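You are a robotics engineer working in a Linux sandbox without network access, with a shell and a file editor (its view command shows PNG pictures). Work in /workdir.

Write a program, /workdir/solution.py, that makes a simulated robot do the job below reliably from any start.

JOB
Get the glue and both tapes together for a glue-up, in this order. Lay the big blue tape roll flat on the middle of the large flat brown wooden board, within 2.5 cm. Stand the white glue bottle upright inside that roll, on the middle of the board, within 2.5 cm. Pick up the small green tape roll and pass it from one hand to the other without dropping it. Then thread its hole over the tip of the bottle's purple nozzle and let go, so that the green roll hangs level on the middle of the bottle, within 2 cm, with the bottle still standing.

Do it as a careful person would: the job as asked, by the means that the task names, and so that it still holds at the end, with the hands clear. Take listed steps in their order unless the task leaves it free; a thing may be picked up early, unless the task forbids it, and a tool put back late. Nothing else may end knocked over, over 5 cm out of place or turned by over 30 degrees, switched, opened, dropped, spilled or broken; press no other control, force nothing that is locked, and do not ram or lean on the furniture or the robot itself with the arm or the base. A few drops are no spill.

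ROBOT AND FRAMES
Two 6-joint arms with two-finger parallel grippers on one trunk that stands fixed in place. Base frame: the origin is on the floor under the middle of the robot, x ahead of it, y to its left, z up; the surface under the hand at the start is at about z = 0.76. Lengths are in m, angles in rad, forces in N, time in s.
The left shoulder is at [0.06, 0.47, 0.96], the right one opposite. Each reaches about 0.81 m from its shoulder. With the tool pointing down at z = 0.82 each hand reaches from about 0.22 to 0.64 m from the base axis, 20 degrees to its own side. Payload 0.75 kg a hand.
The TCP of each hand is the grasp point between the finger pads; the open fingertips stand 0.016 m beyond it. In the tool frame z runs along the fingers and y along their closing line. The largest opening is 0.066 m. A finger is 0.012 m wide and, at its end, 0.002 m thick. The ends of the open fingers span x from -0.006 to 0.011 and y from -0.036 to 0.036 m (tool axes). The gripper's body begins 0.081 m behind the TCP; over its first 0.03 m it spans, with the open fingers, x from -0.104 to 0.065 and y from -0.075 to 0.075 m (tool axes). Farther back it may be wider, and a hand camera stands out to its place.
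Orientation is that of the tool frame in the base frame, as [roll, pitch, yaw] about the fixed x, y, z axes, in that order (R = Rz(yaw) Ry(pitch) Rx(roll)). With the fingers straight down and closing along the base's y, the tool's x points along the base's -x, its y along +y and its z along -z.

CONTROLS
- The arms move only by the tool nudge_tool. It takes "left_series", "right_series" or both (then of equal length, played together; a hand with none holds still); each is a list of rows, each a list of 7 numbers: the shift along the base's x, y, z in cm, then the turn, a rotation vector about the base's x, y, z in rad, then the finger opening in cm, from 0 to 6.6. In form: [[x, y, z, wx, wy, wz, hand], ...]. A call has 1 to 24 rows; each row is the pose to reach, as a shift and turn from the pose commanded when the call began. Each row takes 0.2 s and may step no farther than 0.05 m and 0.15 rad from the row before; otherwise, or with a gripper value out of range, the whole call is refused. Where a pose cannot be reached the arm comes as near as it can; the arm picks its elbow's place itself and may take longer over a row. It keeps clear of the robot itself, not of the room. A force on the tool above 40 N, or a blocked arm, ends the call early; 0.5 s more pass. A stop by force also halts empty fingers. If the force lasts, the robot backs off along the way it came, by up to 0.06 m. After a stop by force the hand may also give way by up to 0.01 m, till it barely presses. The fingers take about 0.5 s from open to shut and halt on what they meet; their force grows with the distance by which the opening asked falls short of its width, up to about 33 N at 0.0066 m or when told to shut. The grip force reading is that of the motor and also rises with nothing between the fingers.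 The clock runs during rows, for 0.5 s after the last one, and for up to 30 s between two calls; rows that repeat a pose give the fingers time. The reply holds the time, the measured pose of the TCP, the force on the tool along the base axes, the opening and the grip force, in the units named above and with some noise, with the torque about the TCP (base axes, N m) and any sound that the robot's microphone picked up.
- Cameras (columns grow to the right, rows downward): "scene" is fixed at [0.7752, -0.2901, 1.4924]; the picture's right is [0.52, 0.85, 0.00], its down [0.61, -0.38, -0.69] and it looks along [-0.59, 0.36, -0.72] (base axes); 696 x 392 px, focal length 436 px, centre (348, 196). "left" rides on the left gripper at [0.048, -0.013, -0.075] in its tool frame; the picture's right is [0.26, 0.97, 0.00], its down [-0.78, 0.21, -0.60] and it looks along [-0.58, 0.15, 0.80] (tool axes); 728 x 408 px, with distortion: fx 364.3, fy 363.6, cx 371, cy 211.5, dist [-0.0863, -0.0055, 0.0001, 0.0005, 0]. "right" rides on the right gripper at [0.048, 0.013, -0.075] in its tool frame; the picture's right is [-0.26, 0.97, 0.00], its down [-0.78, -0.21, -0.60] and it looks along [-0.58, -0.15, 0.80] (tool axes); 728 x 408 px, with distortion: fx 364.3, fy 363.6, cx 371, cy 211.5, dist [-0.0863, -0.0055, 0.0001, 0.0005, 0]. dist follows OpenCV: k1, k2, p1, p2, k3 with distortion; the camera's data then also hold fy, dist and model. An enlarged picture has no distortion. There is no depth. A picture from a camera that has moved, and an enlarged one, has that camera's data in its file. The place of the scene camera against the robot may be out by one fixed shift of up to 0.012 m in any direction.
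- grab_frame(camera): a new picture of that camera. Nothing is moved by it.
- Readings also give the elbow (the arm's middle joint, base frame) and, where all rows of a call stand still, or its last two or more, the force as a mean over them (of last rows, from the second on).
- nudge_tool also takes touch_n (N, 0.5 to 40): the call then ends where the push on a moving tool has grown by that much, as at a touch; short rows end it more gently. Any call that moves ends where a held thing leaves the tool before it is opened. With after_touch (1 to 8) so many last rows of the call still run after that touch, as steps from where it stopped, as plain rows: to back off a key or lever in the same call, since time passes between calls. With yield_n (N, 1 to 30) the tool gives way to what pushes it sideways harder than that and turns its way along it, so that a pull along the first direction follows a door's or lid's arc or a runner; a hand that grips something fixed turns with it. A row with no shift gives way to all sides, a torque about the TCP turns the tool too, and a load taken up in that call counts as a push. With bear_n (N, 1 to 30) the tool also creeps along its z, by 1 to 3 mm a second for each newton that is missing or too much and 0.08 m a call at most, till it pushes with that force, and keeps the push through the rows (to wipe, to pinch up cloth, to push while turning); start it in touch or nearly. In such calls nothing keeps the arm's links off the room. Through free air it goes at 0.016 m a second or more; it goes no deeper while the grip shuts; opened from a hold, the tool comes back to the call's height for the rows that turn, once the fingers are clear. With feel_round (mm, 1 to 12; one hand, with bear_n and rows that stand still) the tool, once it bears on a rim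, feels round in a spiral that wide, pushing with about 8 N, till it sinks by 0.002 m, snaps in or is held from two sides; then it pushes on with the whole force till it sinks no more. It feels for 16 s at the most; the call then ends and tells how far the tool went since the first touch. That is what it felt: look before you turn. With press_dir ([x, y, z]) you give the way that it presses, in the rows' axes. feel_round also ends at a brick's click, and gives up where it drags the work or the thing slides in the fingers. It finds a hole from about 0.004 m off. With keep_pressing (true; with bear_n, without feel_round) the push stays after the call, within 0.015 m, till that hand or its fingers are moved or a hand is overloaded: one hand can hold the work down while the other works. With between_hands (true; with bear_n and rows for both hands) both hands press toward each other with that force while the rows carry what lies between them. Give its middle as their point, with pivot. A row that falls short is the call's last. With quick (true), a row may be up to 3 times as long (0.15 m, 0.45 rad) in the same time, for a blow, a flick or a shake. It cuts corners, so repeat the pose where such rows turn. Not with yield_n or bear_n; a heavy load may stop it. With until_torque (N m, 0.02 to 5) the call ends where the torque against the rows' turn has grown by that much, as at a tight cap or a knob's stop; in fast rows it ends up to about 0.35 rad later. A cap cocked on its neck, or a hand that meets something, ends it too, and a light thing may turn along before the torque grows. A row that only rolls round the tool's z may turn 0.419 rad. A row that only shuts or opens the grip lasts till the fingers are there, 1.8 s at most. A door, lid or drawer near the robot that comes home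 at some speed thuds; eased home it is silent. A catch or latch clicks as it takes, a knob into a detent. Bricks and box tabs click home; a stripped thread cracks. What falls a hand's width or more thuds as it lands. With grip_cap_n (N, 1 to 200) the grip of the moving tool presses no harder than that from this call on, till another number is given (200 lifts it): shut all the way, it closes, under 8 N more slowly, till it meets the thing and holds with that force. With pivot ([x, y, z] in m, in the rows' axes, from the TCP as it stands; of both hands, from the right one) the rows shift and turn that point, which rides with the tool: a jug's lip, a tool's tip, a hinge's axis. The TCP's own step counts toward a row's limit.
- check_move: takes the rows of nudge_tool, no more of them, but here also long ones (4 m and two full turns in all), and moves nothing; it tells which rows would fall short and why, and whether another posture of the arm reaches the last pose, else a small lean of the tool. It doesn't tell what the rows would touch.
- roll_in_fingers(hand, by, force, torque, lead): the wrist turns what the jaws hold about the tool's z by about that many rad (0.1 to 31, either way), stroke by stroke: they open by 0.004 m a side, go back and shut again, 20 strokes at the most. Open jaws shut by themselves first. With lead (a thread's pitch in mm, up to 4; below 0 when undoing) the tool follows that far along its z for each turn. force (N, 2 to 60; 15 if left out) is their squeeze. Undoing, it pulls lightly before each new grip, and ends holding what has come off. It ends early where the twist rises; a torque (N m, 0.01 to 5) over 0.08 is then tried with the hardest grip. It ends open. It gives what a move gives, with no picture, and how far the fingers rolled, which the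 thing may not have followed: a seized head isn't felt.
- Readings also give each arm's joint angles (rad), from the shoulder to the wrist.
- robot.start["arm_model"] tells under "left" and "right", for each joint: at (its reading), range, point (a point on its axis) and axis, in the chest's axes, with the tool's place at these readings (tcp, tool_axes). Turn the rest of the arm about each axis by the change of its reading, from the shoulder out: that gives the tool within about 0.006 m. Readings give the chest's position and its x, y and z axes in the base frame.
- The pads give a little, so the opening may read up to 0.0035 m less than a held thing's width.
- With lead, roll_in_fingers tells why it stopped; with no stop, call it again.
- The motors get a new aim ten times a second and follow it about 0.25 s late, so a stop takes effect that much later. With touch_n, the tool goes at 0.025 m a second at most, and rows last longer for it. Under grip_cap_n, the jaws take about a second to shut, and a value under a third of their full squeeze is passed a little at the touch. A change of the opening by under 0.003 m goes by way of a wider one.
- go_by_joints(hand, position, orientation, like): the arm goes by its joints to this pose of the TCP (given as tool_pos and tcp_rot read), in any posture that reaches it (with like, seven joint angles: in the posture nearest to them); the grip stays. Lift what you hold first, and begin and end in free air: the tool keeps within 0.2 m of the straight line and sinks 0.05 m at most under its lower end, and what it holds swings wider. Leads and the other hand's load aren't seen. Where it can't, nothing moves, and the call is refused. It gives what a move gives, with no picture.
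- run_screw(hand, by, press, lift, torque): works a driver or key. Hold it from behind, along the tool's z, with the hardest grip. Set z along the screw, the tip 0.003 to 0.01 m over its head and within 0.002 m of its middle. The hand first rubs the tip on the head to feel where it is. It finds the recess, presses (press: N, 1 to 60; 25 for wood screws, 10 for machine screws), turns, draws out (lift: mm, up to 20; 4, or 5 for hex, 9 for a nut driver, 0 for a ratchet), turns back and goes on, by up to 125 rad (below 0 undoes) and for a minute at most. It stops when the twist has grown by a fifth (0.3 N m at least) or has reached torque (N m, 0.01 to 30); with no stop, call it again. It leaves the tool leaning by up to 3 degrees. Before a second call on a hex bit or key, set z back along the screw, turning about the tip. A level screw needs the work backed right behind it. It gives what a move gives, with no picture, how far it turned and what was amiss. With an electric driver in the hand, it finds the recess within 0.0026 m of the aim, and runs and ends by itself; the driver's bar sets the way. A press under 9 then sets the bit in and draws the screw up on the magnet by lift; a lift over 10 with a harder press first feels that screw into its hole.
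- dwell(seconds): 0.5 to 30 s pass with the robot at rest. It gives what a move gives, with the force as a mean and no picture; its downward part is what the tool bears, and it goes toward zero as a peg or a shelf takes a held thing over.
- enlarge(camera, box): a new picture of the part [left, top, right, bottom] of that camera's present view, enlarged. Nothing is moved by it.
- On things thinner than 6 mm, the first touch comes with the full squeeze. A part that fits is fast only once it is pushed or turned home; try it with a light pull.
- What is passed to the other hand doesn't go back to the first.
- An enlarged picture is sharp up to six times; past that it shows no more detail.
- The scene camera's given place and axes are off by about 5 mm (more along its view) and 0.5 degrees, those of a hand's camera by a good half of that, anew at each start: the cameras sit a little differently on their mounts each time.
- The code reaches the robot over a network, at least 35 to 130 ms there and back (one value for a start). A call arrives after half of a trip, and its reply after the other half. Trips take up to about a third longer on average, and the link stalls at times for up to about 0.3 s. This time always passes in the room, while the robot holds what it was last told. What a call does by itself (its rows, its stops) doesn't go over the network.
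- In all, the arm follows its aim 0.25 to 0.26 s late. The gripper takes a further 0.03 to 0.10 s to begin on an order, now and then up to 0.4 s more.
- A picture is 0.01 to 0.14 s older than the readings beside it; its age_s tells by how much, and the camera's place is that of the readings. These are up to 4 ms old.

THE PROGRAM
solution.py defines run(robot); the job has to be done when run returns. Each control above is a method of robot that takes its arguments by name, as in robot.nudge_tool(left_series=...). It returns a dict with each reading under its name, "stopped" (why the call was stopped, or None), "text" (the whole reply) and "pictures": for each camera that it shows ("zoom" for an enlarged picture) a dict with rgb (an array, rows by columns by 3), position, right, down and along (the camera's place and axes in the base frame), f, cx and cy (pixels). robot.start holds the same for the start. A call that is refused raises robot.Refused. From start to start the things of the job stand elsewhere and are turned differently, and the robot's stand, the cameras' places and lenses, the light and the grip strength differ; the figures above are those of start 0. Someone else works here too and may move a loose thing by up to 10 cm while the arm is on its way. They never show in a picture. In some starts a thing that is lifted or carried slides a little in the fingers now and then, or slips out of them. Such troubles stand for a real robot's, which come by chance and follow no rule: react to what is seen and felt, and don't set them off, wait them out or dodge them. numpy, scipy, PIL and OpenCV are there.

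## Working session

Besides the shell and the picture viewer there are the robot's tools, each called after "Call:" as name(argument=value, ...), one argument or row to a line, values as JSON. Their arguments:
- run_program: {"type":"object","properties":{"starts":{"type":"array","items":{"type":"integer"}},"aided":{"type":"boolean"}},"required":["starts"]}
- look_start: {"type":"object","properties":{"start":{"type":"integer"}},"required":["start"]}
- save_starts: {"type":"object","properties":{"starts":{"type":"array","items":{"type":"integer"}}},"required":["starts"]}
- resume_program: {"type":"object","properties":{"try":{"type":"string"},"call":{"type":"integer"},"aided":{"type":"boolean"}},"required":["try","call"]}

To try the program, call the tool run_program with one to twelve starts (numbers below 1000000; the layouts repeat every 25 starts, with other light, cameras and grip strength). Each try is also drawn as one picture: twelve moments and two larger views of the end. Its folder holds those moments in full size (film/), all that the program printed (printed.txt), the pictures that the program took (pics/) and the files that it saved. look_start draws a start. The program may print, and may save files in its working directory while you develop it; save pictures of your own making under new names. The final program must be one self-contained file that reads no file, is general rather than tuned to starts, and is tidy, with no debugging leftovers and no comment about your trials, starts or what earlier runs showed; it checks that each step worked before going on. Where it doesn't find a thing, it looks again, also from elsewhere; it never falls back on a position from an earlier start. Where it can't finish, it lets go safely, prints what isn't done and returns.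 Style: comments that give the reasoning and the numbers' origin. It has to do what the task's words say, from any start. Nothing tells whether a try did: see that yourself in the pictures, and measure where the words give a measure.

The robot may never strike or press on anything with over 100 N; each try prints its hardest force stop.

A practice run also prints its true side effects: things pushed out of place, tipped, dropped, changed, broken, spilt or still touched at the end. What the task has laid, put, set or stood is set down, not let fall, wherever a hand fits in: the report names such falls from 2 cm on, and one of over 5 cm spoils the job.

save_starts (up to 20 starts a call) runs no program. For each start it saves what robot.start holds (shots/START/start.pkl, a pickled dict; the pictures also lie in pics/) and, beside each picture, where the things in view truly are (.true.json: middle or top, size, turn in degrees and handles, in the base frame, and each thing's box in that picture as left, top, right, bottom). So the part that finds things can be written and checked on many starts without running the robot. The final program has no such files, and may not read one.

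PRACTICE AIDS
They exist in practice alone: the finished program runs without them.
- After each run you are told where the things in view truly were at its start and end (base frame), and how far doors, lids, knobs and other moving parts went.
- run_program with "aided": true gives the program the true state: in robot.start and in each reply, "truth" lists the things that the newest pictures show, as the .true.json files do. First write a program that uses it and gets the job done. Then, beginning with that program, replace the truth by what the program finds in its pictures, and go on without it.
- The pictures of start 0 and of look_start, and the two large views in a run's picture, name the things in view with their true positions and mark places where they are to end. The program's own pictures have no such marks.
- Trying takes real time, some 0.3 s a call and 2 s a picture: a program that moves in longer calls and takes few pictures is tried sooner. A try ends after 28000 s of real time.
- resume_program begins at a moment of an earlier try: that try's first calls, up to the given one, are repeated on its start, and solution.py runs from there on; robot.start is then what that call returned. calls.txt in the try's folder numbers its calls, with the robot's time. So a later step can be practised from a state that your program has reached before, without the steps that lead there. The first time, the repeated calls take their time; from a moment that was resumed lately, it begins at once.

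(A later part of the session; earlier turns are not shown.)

View /workdir/dev/t.png

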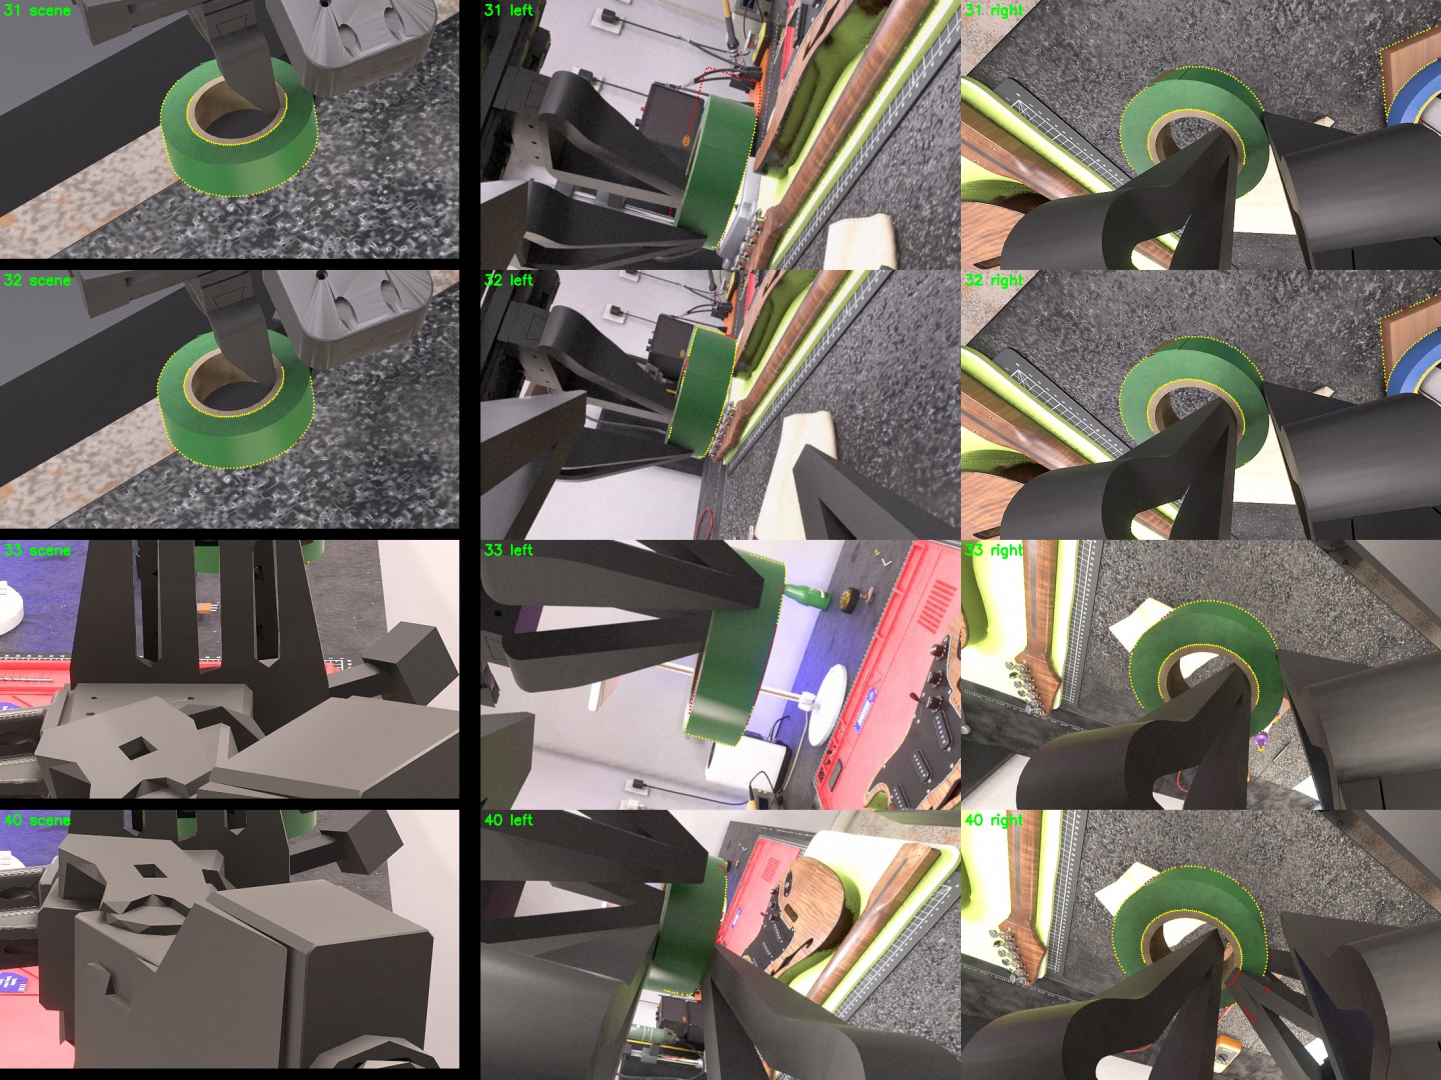

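```bash
cd /workdir && ls dev dev/src runs && wc -l dev/src/*.py && cat dev/build.py && cat dev/src/a_geom.py dev/src/b_things.py dev/src/c_vision.py
```

```text
dev:
an1.py
an10.py
an11.py
an2.py
an3.py
an4.py
an5.py
an6.py
an7.py
an8.py
an9.py
build.py
col.py
debug.py
exp1.py
exp2.py
exp3.py
fake.py
fit5.pkl
fr.npy
hands.pkl
kin.py
lib.py
m0.png
m18.png
m27.png
m36.png
m9.png
mkres.py
mont.py
mounts.pkl
src
summ.py
t.png
t1.py
t2.png
t2.py
t3.py
t4.py
tile.py
x1.py
x2.py

dev/src:
a_geom.py
b_things.py
c_vision.py
d_arm.py
e_world.py
f_plan.py
g_job.py

runs:
003_start1
004_start1
005_start0
006_start11
006_start4
007_start4
008_start0
009_start0
010_start1
010_start3
010_start4
010_start5
011_start3
012_start3
013_start3
014_start3
  114 dev/src/a_geom.py
   67 dev/src/b_things.py
  288 dev/src/c_vision.py
  223 dev/src/d_arm.py
  232 dev/src/e_world.py
  216 dev/src/f_plan.py
  241 dev/src/g_job.py
 1381 total
import glob,sys
s=''.join(open(f).read() for f in sorted(glob.glob('/workdir/dev/src/*.py')))
for extra in sys.argv[1:]: s+=open('/workdir/dev/%s.py'%extra).read()
open('/workdir/solution.py','w').write(s); compile(s,'solution.py','exec'); print(len(s.splitlines()),'lines')
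import itertools

import cv2
import numpy as np
from scipy.spatial.transform import Rotation

DEG = np.pi / 180
UP = np.array([0.0, 0.0, 1.0])
HANDS = ("left", "right")
OTHER = {"left": "right", "right": "left"}
BENCH_Z = 0.76          # height of the bench top, from the job's description
OPEN = 0.066            # the largest opening of the fingers


# ---------------------------------------------------------------------------------------------
# Poses are 4 x 4 matrices. A small move is six numbers: a shift and a rotation vector, both in
# base axes, the turn being about the pose's own origin (as in the rows of nudge_tool).
# ---------------------------------------------------------------------------------------------

def rot(vector):
    return Rotation.from_rotvec(vector).as_matrix()


def rot_x(a):
    c, s = np.cos(a), np.sin(a)
    return np.array([[1, 0, 0], [0, c, -s], [0, s, c]])


def rot_y(a):
    c, s = np.cos(a), np.sin(a)
    return np.array([[c, 0, s], [0, 1, 0], [-s, 0, c]])


def rot_z(a):
    c, s = np.cos(a), np.sin(a)
    return np.array([[c, -s, 0], [s, c, 0], [0, 0, 1]])


def pose(position=(0, 0, 0), axes=np.eye(3)):
    T = np.eye(4)
    T[:3, :3], T[:3, 3] = axes, position
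    return T


def inverse(T):
    return pose(-T[:3, :3].T @ T[:3, 3], T[:3, :3].T)


def to_world(T, points):
    return points @ T[:3, :3].T + T[:3, 3]


def to_local(T, points):
    return (points - T[:3, 3]) @ T[:3, :3]


def shifted(T, shift):
    return pose(T[:3, 3] + shift, T[:3, :3])


def moved(T, move):
    return pose(T[:3, 3] + move[:3], rot(move[3:]) @ T[:3, :3])


def move_between(start, end):
    turn = Rotation.from_matrix(end[:3, :3] @ start[:3, :3].T).as_rotvec()
    return np.r_[end[:3, 3] - start[:3, 3], turn]


def roll_pitch_yaw(T):
    yaw = np.arctan2(T[1, 0], T[0, 0])
    R = rot_z(-yaw) @ T[:3, :3]
    return [float(np.arctan2(-R[1, 2], R[1, 1])), float(np.arctan2(-R[2, 0], R[0, 0])), float(yaw)]


def norm(v):
    return np.linalg.norm(v, axis=-1)


def heading(v):
    return np.arctan2(v[1], v[0])


def lean(T):
    """The angle between a pose's z axis and the vertical."""
    return np.arccos(np.clip(T[2, 2], -1, 1))


def levelled(T):
    """The pose turned the shortest way so that its z axis points up."""
    axis = np.cross(T[:3, 2], UP)
    return moved(T, np.r_[0, 0, 0, axis / (norm(axis) + 1e-12) * lean(T)])


def outside(*gaps):
    """Distance to a solid, from the distances beyond its faces that stand at right angles."""
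    gaps = np.stack(gaps)
    return np.sqrt((np.maximum(gaps, 0) ** 2).sum(0)) + np.minimum(gaps.max(0), 0)


def box_distance(points, low, high):
    return outside(*np.moveaxis(np.maximum(np.array(low) - points, points - np.array(high)), -1, 0))


def rod_distance(points, a, b, radius):
    along = np.clip((points - a) @ (b - a) / ((b - a) @ (b - a)), 0, 1)
    return norm(points - a - along[..., None] * (b - a)) - radius


def oval(half_x, half_y, z, power=2.0, count=64):
    """Points on a level superellipse (power 2: an ellipse)."""
    a = np.linspace(0, 2 * np.pi, count, endpoint=False)
    radius = (np.abs(np.cos(a)) ** power + np.abs(np.sin(a)) ** power) ** (-1 / power)
    return np.stack([half_x * radius * np.cos(a), half_y * radius * np.sin(a), np.full(count, z)], 1)


# ---------------------------------------------------------------------------------------------
# The things of the job. Each has convex parts of one colour (for its outline in a picture) and
# a distance function (for what it hides and what may touch it). Its origin is the middle of its
# underside. The sizes were measured on the things themselves.
# ---------------------------------------------------------------------------------------------

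class Roll:
    headings = (0.0,)

    def __init__(self, colour, radius, core, hole, height):
        self.colour, self.radius, self.core, self.hole, self.height = colour, radius, core, hole, height
        self.wall = (radius + hole) / 2     # radius of the middle of the wall
        self.mark = np.array([0, 0, height])
        self.parts = [(colour, np.vstack([oval(radius, radius, z) for z in (0, height)]))]

    def distance(self, p):
        return outside(np.abs(norm(p[..., :2]) - self.wall) - (self.radius - self.hole) / 2,
                       np.abs(p[..., 2] - self.height / 2) - self.height / 2)


class Board:
    headings = np.arange(0, np.pi, np.pi / 12)
    colour, radius, height = "wood", 0.092, 0.020
    half = (0.080, 0.045)
    mark = np.array([0, 0, height])
    parts = [("wood", np.array(list(itertools.product((-half[0], half[0]), (-half[1], half[1]), (0, height)))))]

    def distance(self, p):
        return box_distance(p, (-self.half[0], -self.half[1], 0), (*self.half, self.height))


class Bottle:
    headings = np.arange(0, np.pi, np.pi / 6)
    colour, radius, height = "purple", 0.034, 0.174
    # Height, half width, half depth and superellipse power, from the foot up.
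    body = np.array([[0.0, 0.0297, 0.0160, 2.56], [0.0045, 0.0331, 0.0211, 2.56], [0.0912, 0.0331, 0.0211, 2.56],
                     [0.0985, 0.0317, 0.0201, 2.6], [0.128, 0.0122, 0.0122, 2.0]])
    # Height and radius.
    cap = np.array([[0.1322, 0.0146], [0.1469, 0.0146], [0.1515, 0.0073]])
    nozzle = np.array([[0.1515, 0.0073], [0.174, 0.0033]])
    mark = np.array([0, 0, 0.148])          # about the middle of all that is purple on top

    def __init__(self):
        self.parts = [("purple", np.vstack([oval(r, r, z) for z, r in self.cap])),
                      ("purple", np.vstack([oval(r, r, z, count=32) for z, r in self.nozzle])),
                      ("white", np.vstack([oval(a, b, z, power) for z, a, b, power in self.body]))]

    def distance(self, p):
        z, across = p[..., 2], norm(p[..., :2]) + 1e-9
        a, b, power = (np.interp(z, self.body[:, 0], self.body[:, k]) for k in (1, 2, 3))
        scale = (np.abs(p[..., 0] / a) ** power + np.abs(p[..., 1] / b) ** power) ** (1 / power) + 1e-9
        top = np.vstack([self.cap, self.nozzle[1:]])
        return np.minimum(outside(across * (1 - 1 / scale), np.maximum(-z, z - top[0, 0])),
                          outside(across - np.interp(z, *top.T), np.maximum(top[0, 0] - z, z - self.height)))

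    @staticmethod
    def plain(p):
        """False where the dark labels on the two broad faces make the outline unusable."""
        return (p[:, 2] < 0.006) | (p[:, 2] > 0.087) | (np.abs(p[:, 0]) > 0.031)


SHAPES = {"blue": Roll("blue", 0.056, 0.041, 0.038, 0.025),
          "green": Roll("green", 0.031, 0.0203, 0.0175, 0.019),
          "board": Board(), "bottle": Bottle()}
LABELS = {"blue": "blue roll", "green": "green roll", "board": "board", "bottle": "glue bottle"}


# ---------------------------------------------------------------------------------------------
# Seeing: the things' outlines are fitted to colour edges in all pictures of one moment at once.
# The poses of the things and of the hands that carry the cameras are solved for together, so
# the degrees by which a hand lies off its readings are measured instead of trusted.
# ---------------------------------------------------------------------------------------------

# Hue range (degrees) and least saturation of each colour, wide enough for the cameras' casts.
COLOURS = {"blue": (203, 240, 0.24), "green": (88, 165, 0.19), "purple": (248, 305, 0.22), "wood": (6, 38, 0.22)}


def ramp(x, zero, one):
    return np.clip((x - zero) / (one - zero), 0, 1)


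def sample(image, pixels):
    pixels = pixels.astype(np.float32)
    return cv2.remap(image, pixels[..., 0], pixels[..., 1], cv2.INTER_LINEAR, borderMode=cv2.BORDER_REPLICATE)


class View:
    """A picture without distortion, from a camera that sits at `mount` on the named carrier."""

    def __init__(self, picture, carrier, mount):
        self.carrier, self.mount = carrier, mount
        self.rgb = picture["rgb"].astype(np.float32) / 255
        self.size = np.array(self.rgb.shape[1::-1])
        self.f = picture["f"]
        # The given centre counts from the picture's corner; arrays count from the first pixel's middle.
        self.centre = np.array([picture["cx"], picture["cy"]]) - 0.5
        self.maps = {}

    def camera(self, poses):
        return poses[self.carrier] @ self.mount

    def project(self, camera, points):
        p = to_local(camera, points)
        return self.centre + self.f * p[..., :2] / np.maximum(p[..., 2:], 1e-3), p[..., 2]

    def ray(self, camera, pixel):
        return camera[:3, :3] @ np.r_[(pixel - self.centre) / self.f, 1]

    def contains(self, pixels, border=0):
        return np.all((pixels >= border) & (pixels <= self.size - 1 - border), axis=-1)

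    def colour(self, name, scale=1.0):
        """How much each pixel of the scaled picture has the colour, from 0 to 1."""
        if (name, scale) not in self.maps and scale < 1:
            self.maps[name, scale] = cv2.resize(self.colour(name), None, fx=scale, fy=scale, interpolation=cv2.INTER_AREA)
        if (name, scale) not in self.maps:
            smooth = cv2.GaussianBlur(self.rgb, (0, 0), 0.7)
            hue, saturation, value = cv2.split(cv2.cvtColor(smooth, cv2.COLOR_RGB2HSV))
            if name == "white":
                score = smooth.min(2) * ramp(saturation, 0.36, 0.24)
            else:
                low, high, least = COLOURS[name]
                score = (ramp(hue, low - 5, low + 5) * ramp(hue, high + 5, high - 5)
                         * ramp(saturation, least - 0.05, least + 0.05) * ramp(saturation * value, 0.025, 0.055))
            self.maps[name, scale] = score.astype(np.float32)
        return self.maps[name, scale]


def camera_pose(picture):
    axes = np.stack([picture["right"], picture["down"], picture["along"]], 1)
    return pose(picture["position"], Rotation.from_matrix(axes).as_matrix())


def loop_points(corners, pixels, depth, count):
    """Points spread along a closed outline, and its outward normals in the picture."""
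    sides = np.roll(pixels, -1, 0) - pixels
    lengths = norm(sides) + 1e-9
    ends = np.cumsum(lengths)
    count = int(np.clip(ends[-1] / 3, 16, count))
    at = (np.arange(count) + 0.5) * ends[-1] / count
    i = np.searchsorted(ends, at)
    j = (i + 1) % len(pixels)
    t = 1 - (ends[i] - at) / lengths[i]
    t = t * depth[i] / (t * depth[i] + (1 - t) * depth[j])     # even steps in the picture, not in space
    normals = np.stack([sides[i, 1], -sides[i, 0]], 1) / lengths[i, None]
    normals *= np.sign(((pixels[i] - pixels.mean(0)) * normals).sum(1))[:, None]
    return corners[i] + t[:, None] * (corners[j] - corners[i]), normals


def silhouette(view, camera, shape, T):
    """The loops that bound a thing's colours: (colour, corners, pixels, depths, +1 or -1 for a hole)."""
    loops = []
    for colour, corners in shape.parts:
        pixels, depth = view.project(camera, to_world(T, corners))
        if depth.min() < 0.008:
            return []
        hull = cv2.convexHull(pixels.astype(np.float32), returnPoints=False)[:, 0]
        loops.append((colour, corners[hull], pixels[hull], depth[hull], 1))
    if isinstance(shape, Roll):
        eye = to_local(T, camera[:3, 3])
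        face = shape.height if eye[2] > shape.height / 2 else 0.0
        # The rim of the cardboard core shows unless the face is seen almost edge-on.
        if abs(eye[2] - shape.height / 2) - shape.height / 2 > 0.15 * norm(eye):
            corners = oval(shape.core, shape.core, face)
            loops.append((shape.colour, corners, *view.project(camera, to_world(T, corners)), -1))
    return loops


def outline(view, poses, name, solids=()):
    """Per colour, the points of a thing's outline (in its own frame) that this view can show,
    with their normals pointing away from the colour. `solids` are distance functions of
    whatever may stand in front."""
    shape, T, camera = SHAPES[name], poses[name], view.camera(poses)
    loops, pieces = silhouette(view, camera, shape, T), []
    for k, (colour, corners, pixels, depth, side) in enumerate(loops):
        points, normals = loop_points(corners, pixels, depth, 140)
        at, _ = view.project(camera, to_world(T, points))
        keep = view.contains(at, 5)
        if name == "bottle":
            for other in {0, 1} - {k}:      # cap and nozzle merge with each other and cover the body
                hull = loops[other][2].astype(np.float32)
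                keep &= np.array([cv2.pointPolygonTest(hull, tuple(p), True) < -2 for p in at])
            if colour == "white":
                keep &= shape.plain(points)
        keep[keep] = ~hidden(to_world(T, points[keep]), camera[:3, 3], solids)
        if keep.any():
            pieces.append((colour, points[keep], side * normals[keep]))
    return pieces


def hidden(points, eye, solids):
    """Which points' lines of sight pass through a solid (stepping by the distance to the nearest)."""
    blocked = np.zeros(len(points), bool)
    if len(points) and solids:
        length = norm(eye - points)
        way, t = (eye - points) / length[:, None], np.full(len(points), 0.004)
        for _ in range(24):
            gap = np.min([solid(points + way * t[:, None]) for solid in solids], 0)
            blocked |= (gap < 0.0005) & (t < length - 0.02)
            t = np.minimum(t + np.maximum(gap, 0.002), length)
    return blocked


def find_edges(view, colour, pixels, normals, reach):
    """Along each normal, the offset of the nearest clear end of the colour, and whether there is one."""
    steps = np.arange(-reach - 4, reach + 5)
    across = np.stack([-normals[:, 1], normals[:, 0]], 1)

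    def profile(image, offsets):
        line = pixels[:, None] + offsets[..., None] * normals[:, None]
        return np.mean([sample(image, line + k * across[:, None]) for k in (-1.2, 0, 1.2)], 0)

    # White differs from its background by brightness alone; a quarter of the range is a clear step.
    level = profile(view.colour(colour), steps[None]) * (4 if colour == "white" else 1)
    inner = (level[:, :-8] + level[:, 1:-7] + level[:, 2:-6] + level[:, 3:-5]) / 4
    outer = (level[:, 5:-3] + level[:, 6:-2] + level[:, 7:-1] + level[:, 8:]) / 4
    drop = inner - outer
    padded = np.pad(drop, ((0, 0), (1, 1)), constant_values=np.inf)
    peak = (drop >= padded[:, :-2]) & (drop >= padded[:, 2:]) & (drop > 0.45)
    merit = np.where(peak, np.minimum(drop, 1) - 0.5 * np.abs(steps[4:-4]) / reach, -9)
    coarse = steps[4:-4][merit.argmax(1)]
    # The edge lies where the picture is half way between the colours on its two sides.
    fine = np.arange(-3, 3.1, 0.5)
    rgb = profile(view.rgb, coarse[:, None] + fine)
    contrast = rgb[:, :2].mean(1) - rgb[:, -2:].mean(1)
    share = ((rgb - rgb[:, -2:].mean(1)[:, None]) * contrast[:, None]).sum(2) / (norm(contrast)[:, None] ** 2 + 1e-6)
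    return coarse - 3.25 + 0.5 * ramp(share, 0.2, 0.8).sum(1), peak.any(1)


def stencils(view, camera, name, T, scale):
    """Per colour, a small picture that is positive on the thing and negative in a band around it;
    and where its corner lies in the view, both scaled."""
    loops = silhouette(view, camera, SHAPES[name], T)
    if not loops:
        return {}, None
    pixels = (np.vstack([loop[2] for loop in loops]) + 0.5) * scale - 0.5
    band = max(2, int(0.008 * view.f * scale / loops[0][3].mean()))
    corner = np.floor(pixels.min(0)).astype(int) - band
    size = np.ceil(pixels.max(0)).astype(int) + band + 1 - corner
    if size.max() > 3 * view.size.max() * scale:
        return {}, None
    masks = {}
    for colour, _, loop, _, side in loops:
        mask = masks.setdefault(colour, np.zeros(size[::-1], np.uint8))
        cv2.fillConvexPoly(mask, np.int32(((loop + 0.5) * scale - 0.5 - corner) * 16), int(side > 0), shift=4)
    if "white" in masks:
        masks["white"] &= 1 - masks["purple"]
    result = {}
    for colour, mask in masks.items():
        rim = cv2.dilate(mask, np.ones((2 * band + 1,) * 2, np.uint8)) - mask
        result[colour] = (mask / max(mask.sum(), 1) - 0.7 * rim / max(rim.sum(), 1)).astype(np.float32)
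    return result, corner


def match(view, poses, name, reach, grain=0.0015):
    """The shift (at most `reach` pixels, in steps of `grain` m) that best lays a thing's colours
    on the view, and how well."""
    camera, shape = view.camera(poses), SHAPES[name]
    depth = max(to_local(camera, to_world(poses[name], shape.mark))[2], 0.03)
    scale = min(1.0, 2 ** np.round(np.log2(depth / view.f / grain)))
    weights, corner = stencils(view, camera, name, poses[name], scale)
    if not weights:
        return np.zeros(2), 0.0
    n, score = max(int(reach * scale), 1), 0
    for colour, stencil in weights.items():
        window = cv2.warpAffine(view.colour(colour, scale), np.float32([[1, 0, n - corner[0]], [0, 1, n - corner[1]]]),
                                (stencil.shape[1] + 2 * n, stencil.shape[0] + 2 * n))
        score = score + cv2.matchTemplate(window, stencil, cv2.TM_CCORR)
    offsets = np.stack(np.meshgrid(np.arange(-n, n + 1), np.arange(-n, n + 1)), -1)
    best = np.unravel_index((score - 0.1 * (norm(offsets) / n) ** 2).argmax(), score.shape)
    return offsets[best] / scale, float(score[best])


BODIES = ("scene", *HANDS, *SHAPES)
SLOT = {name: slice(6 * k, 6 * k + 6) for k, name in enumerate(BODIES)}


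def slopes(view, poses, name, points, normals):
    """Where points of a thing show, and how they go along the normals as the bodies move."""
    camera, world = view.camera(poses), to_world(poses[name], points)
    at, depth = view.project(camera, world)
    slope = np.c_[view.f * normals, -((at - view.centre) * normals).sum(1)] / depth[:, None] @ camera[:3, :3].T
    J = np.zeros((len(points), 6 * len(BODIES)))
    for owner, sign in ((name, 1), (view.carrier, -1)):
        J[:, SLOT[owner]] = sign * np.c_[slope, np.cross(world - poses[owner][:3, 3], slope)]
    return at, J


def solve(poses, expected, covariance, marks):
    """Robust least squares for all poses and their covariance, from what was expected and from
    marks. Each mark says that points of a thing lie on given lines in a view:
    (view, name, points, pixels on the lines, the lines' normals, spread in pixels, outlier bound)."""
    stiffness = np.linalg.inv(covariance)
    for _ in range(3):
        H = stiffness.copy()
        g = stiffness @ np.concatenate([move_between(poses[name], expected[name]) if name in poses else np.zeros(6)
                                        for name in BODIES])
        for view, name, points, pixels, normals, spread, bound in marks:
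            at, J = slopes(view, poses, name, points, normals)
            error = ((pixels - at) * normals).sum(1)
            weight = 1 / (1 + (error / bound) ** 2) ** 2 / spread ** 2
            H += J.T @ (J * weight[:, None])
            g += J.T @ (error * weight)
        step = np.linalg.solve(H, g)
        poses = {name: moved(T, step[SLOT[name]]) for name, T in poses.items()}
    return poses, np.linalg.inv(H)


def fit(expected, covariance, views, names, solids):
    """Fits the poses to the views: first each thing's colours as a whole, where it is least in
    doubt first, then its edges. Gives the poses, their covariance and, for each (view, thing),
    how many outline points found their edge and how many could have."""
    poses, spread, marks = expected, covariance, []

    def pieces(view, name):
        return outline(view, poses, name, solids(poses, view, name))

    def doubt(pair):
        _, J = slopes(pair[0], poses, pair[1], np.array([SHAPES[pair[1]].mark] * 2), np.eye(2))
        return np.sqrt(np.diag(J @ spread @ J.T).max())

    waiting = [(view, name) for view in views for name in names if pieces(view, name)]
    pairs = list(waiting)
    while waiting:
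        view, name = pair = min(waiting, key=doubt)
        waiting.remove(pair)
        if doubt(pair) > 3:
            shift, score = match(view, poses, name, min(3 * doubt(pair) + 6, 250))
            if score > 0.4:
                point = SHAPES[name].mark
                pixel, depth = view.project(view.camera(poses), to_world(poses[name], point))
                marks.append((view, name, np.array([point] * 2), np.array([pixel + shift] * 2), np.eye(2),
                              2 + 0.002 * view.f / depth, 1e4))
                poses, spread = solve(poses, expected, covariance, marks)
    for reach in (20, 14, 9, 6, 4, 4):
        marks, counts = [], []
        for view, name in pairs:
            for colour, points, normals in pieces(view, name):
                pixels, depth = view.project(view.camera(poses), to_world(poses[name], points))
                # No edge is sought beyond 8 mm, where the roll's other rim or a neighbour begins.
                span = int(np.clip(0.008 * view.f / depth.mean(), 3, reach))
                offset, found = find_edges(view, colour, pixels, normals, span)
                # Neighbouring points err alike, so each counts as 1.5 px or 0.6 mm of shape error off.
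                blur = np.hypot(1.0, 0.0004 * view.f / depth.mean())
                marks.append((view, name, points[found], (pixels + offset[:, None] * normals)[found], normals[found],
                              1.5 * blur * (2 if colour == "white" else 1), max(0.4 * span, 1.2 * blur)))
                counts.append(len(points))
        poses, spread = solve(poses, expected, covariance, marks)
    support = {pair: np.zeros(2) for pair in pairs}
    for (view, name, points, pixels, normals, _, bound), count in zip(marks, counts):
        at, _ = view.project(view.camera(poses), to_world(poses[name], points))
        support[view, name] += (np.abs(((pixels - at) * normals).sum(1)) < bound).sum(), count
    return poses, spread, support
```

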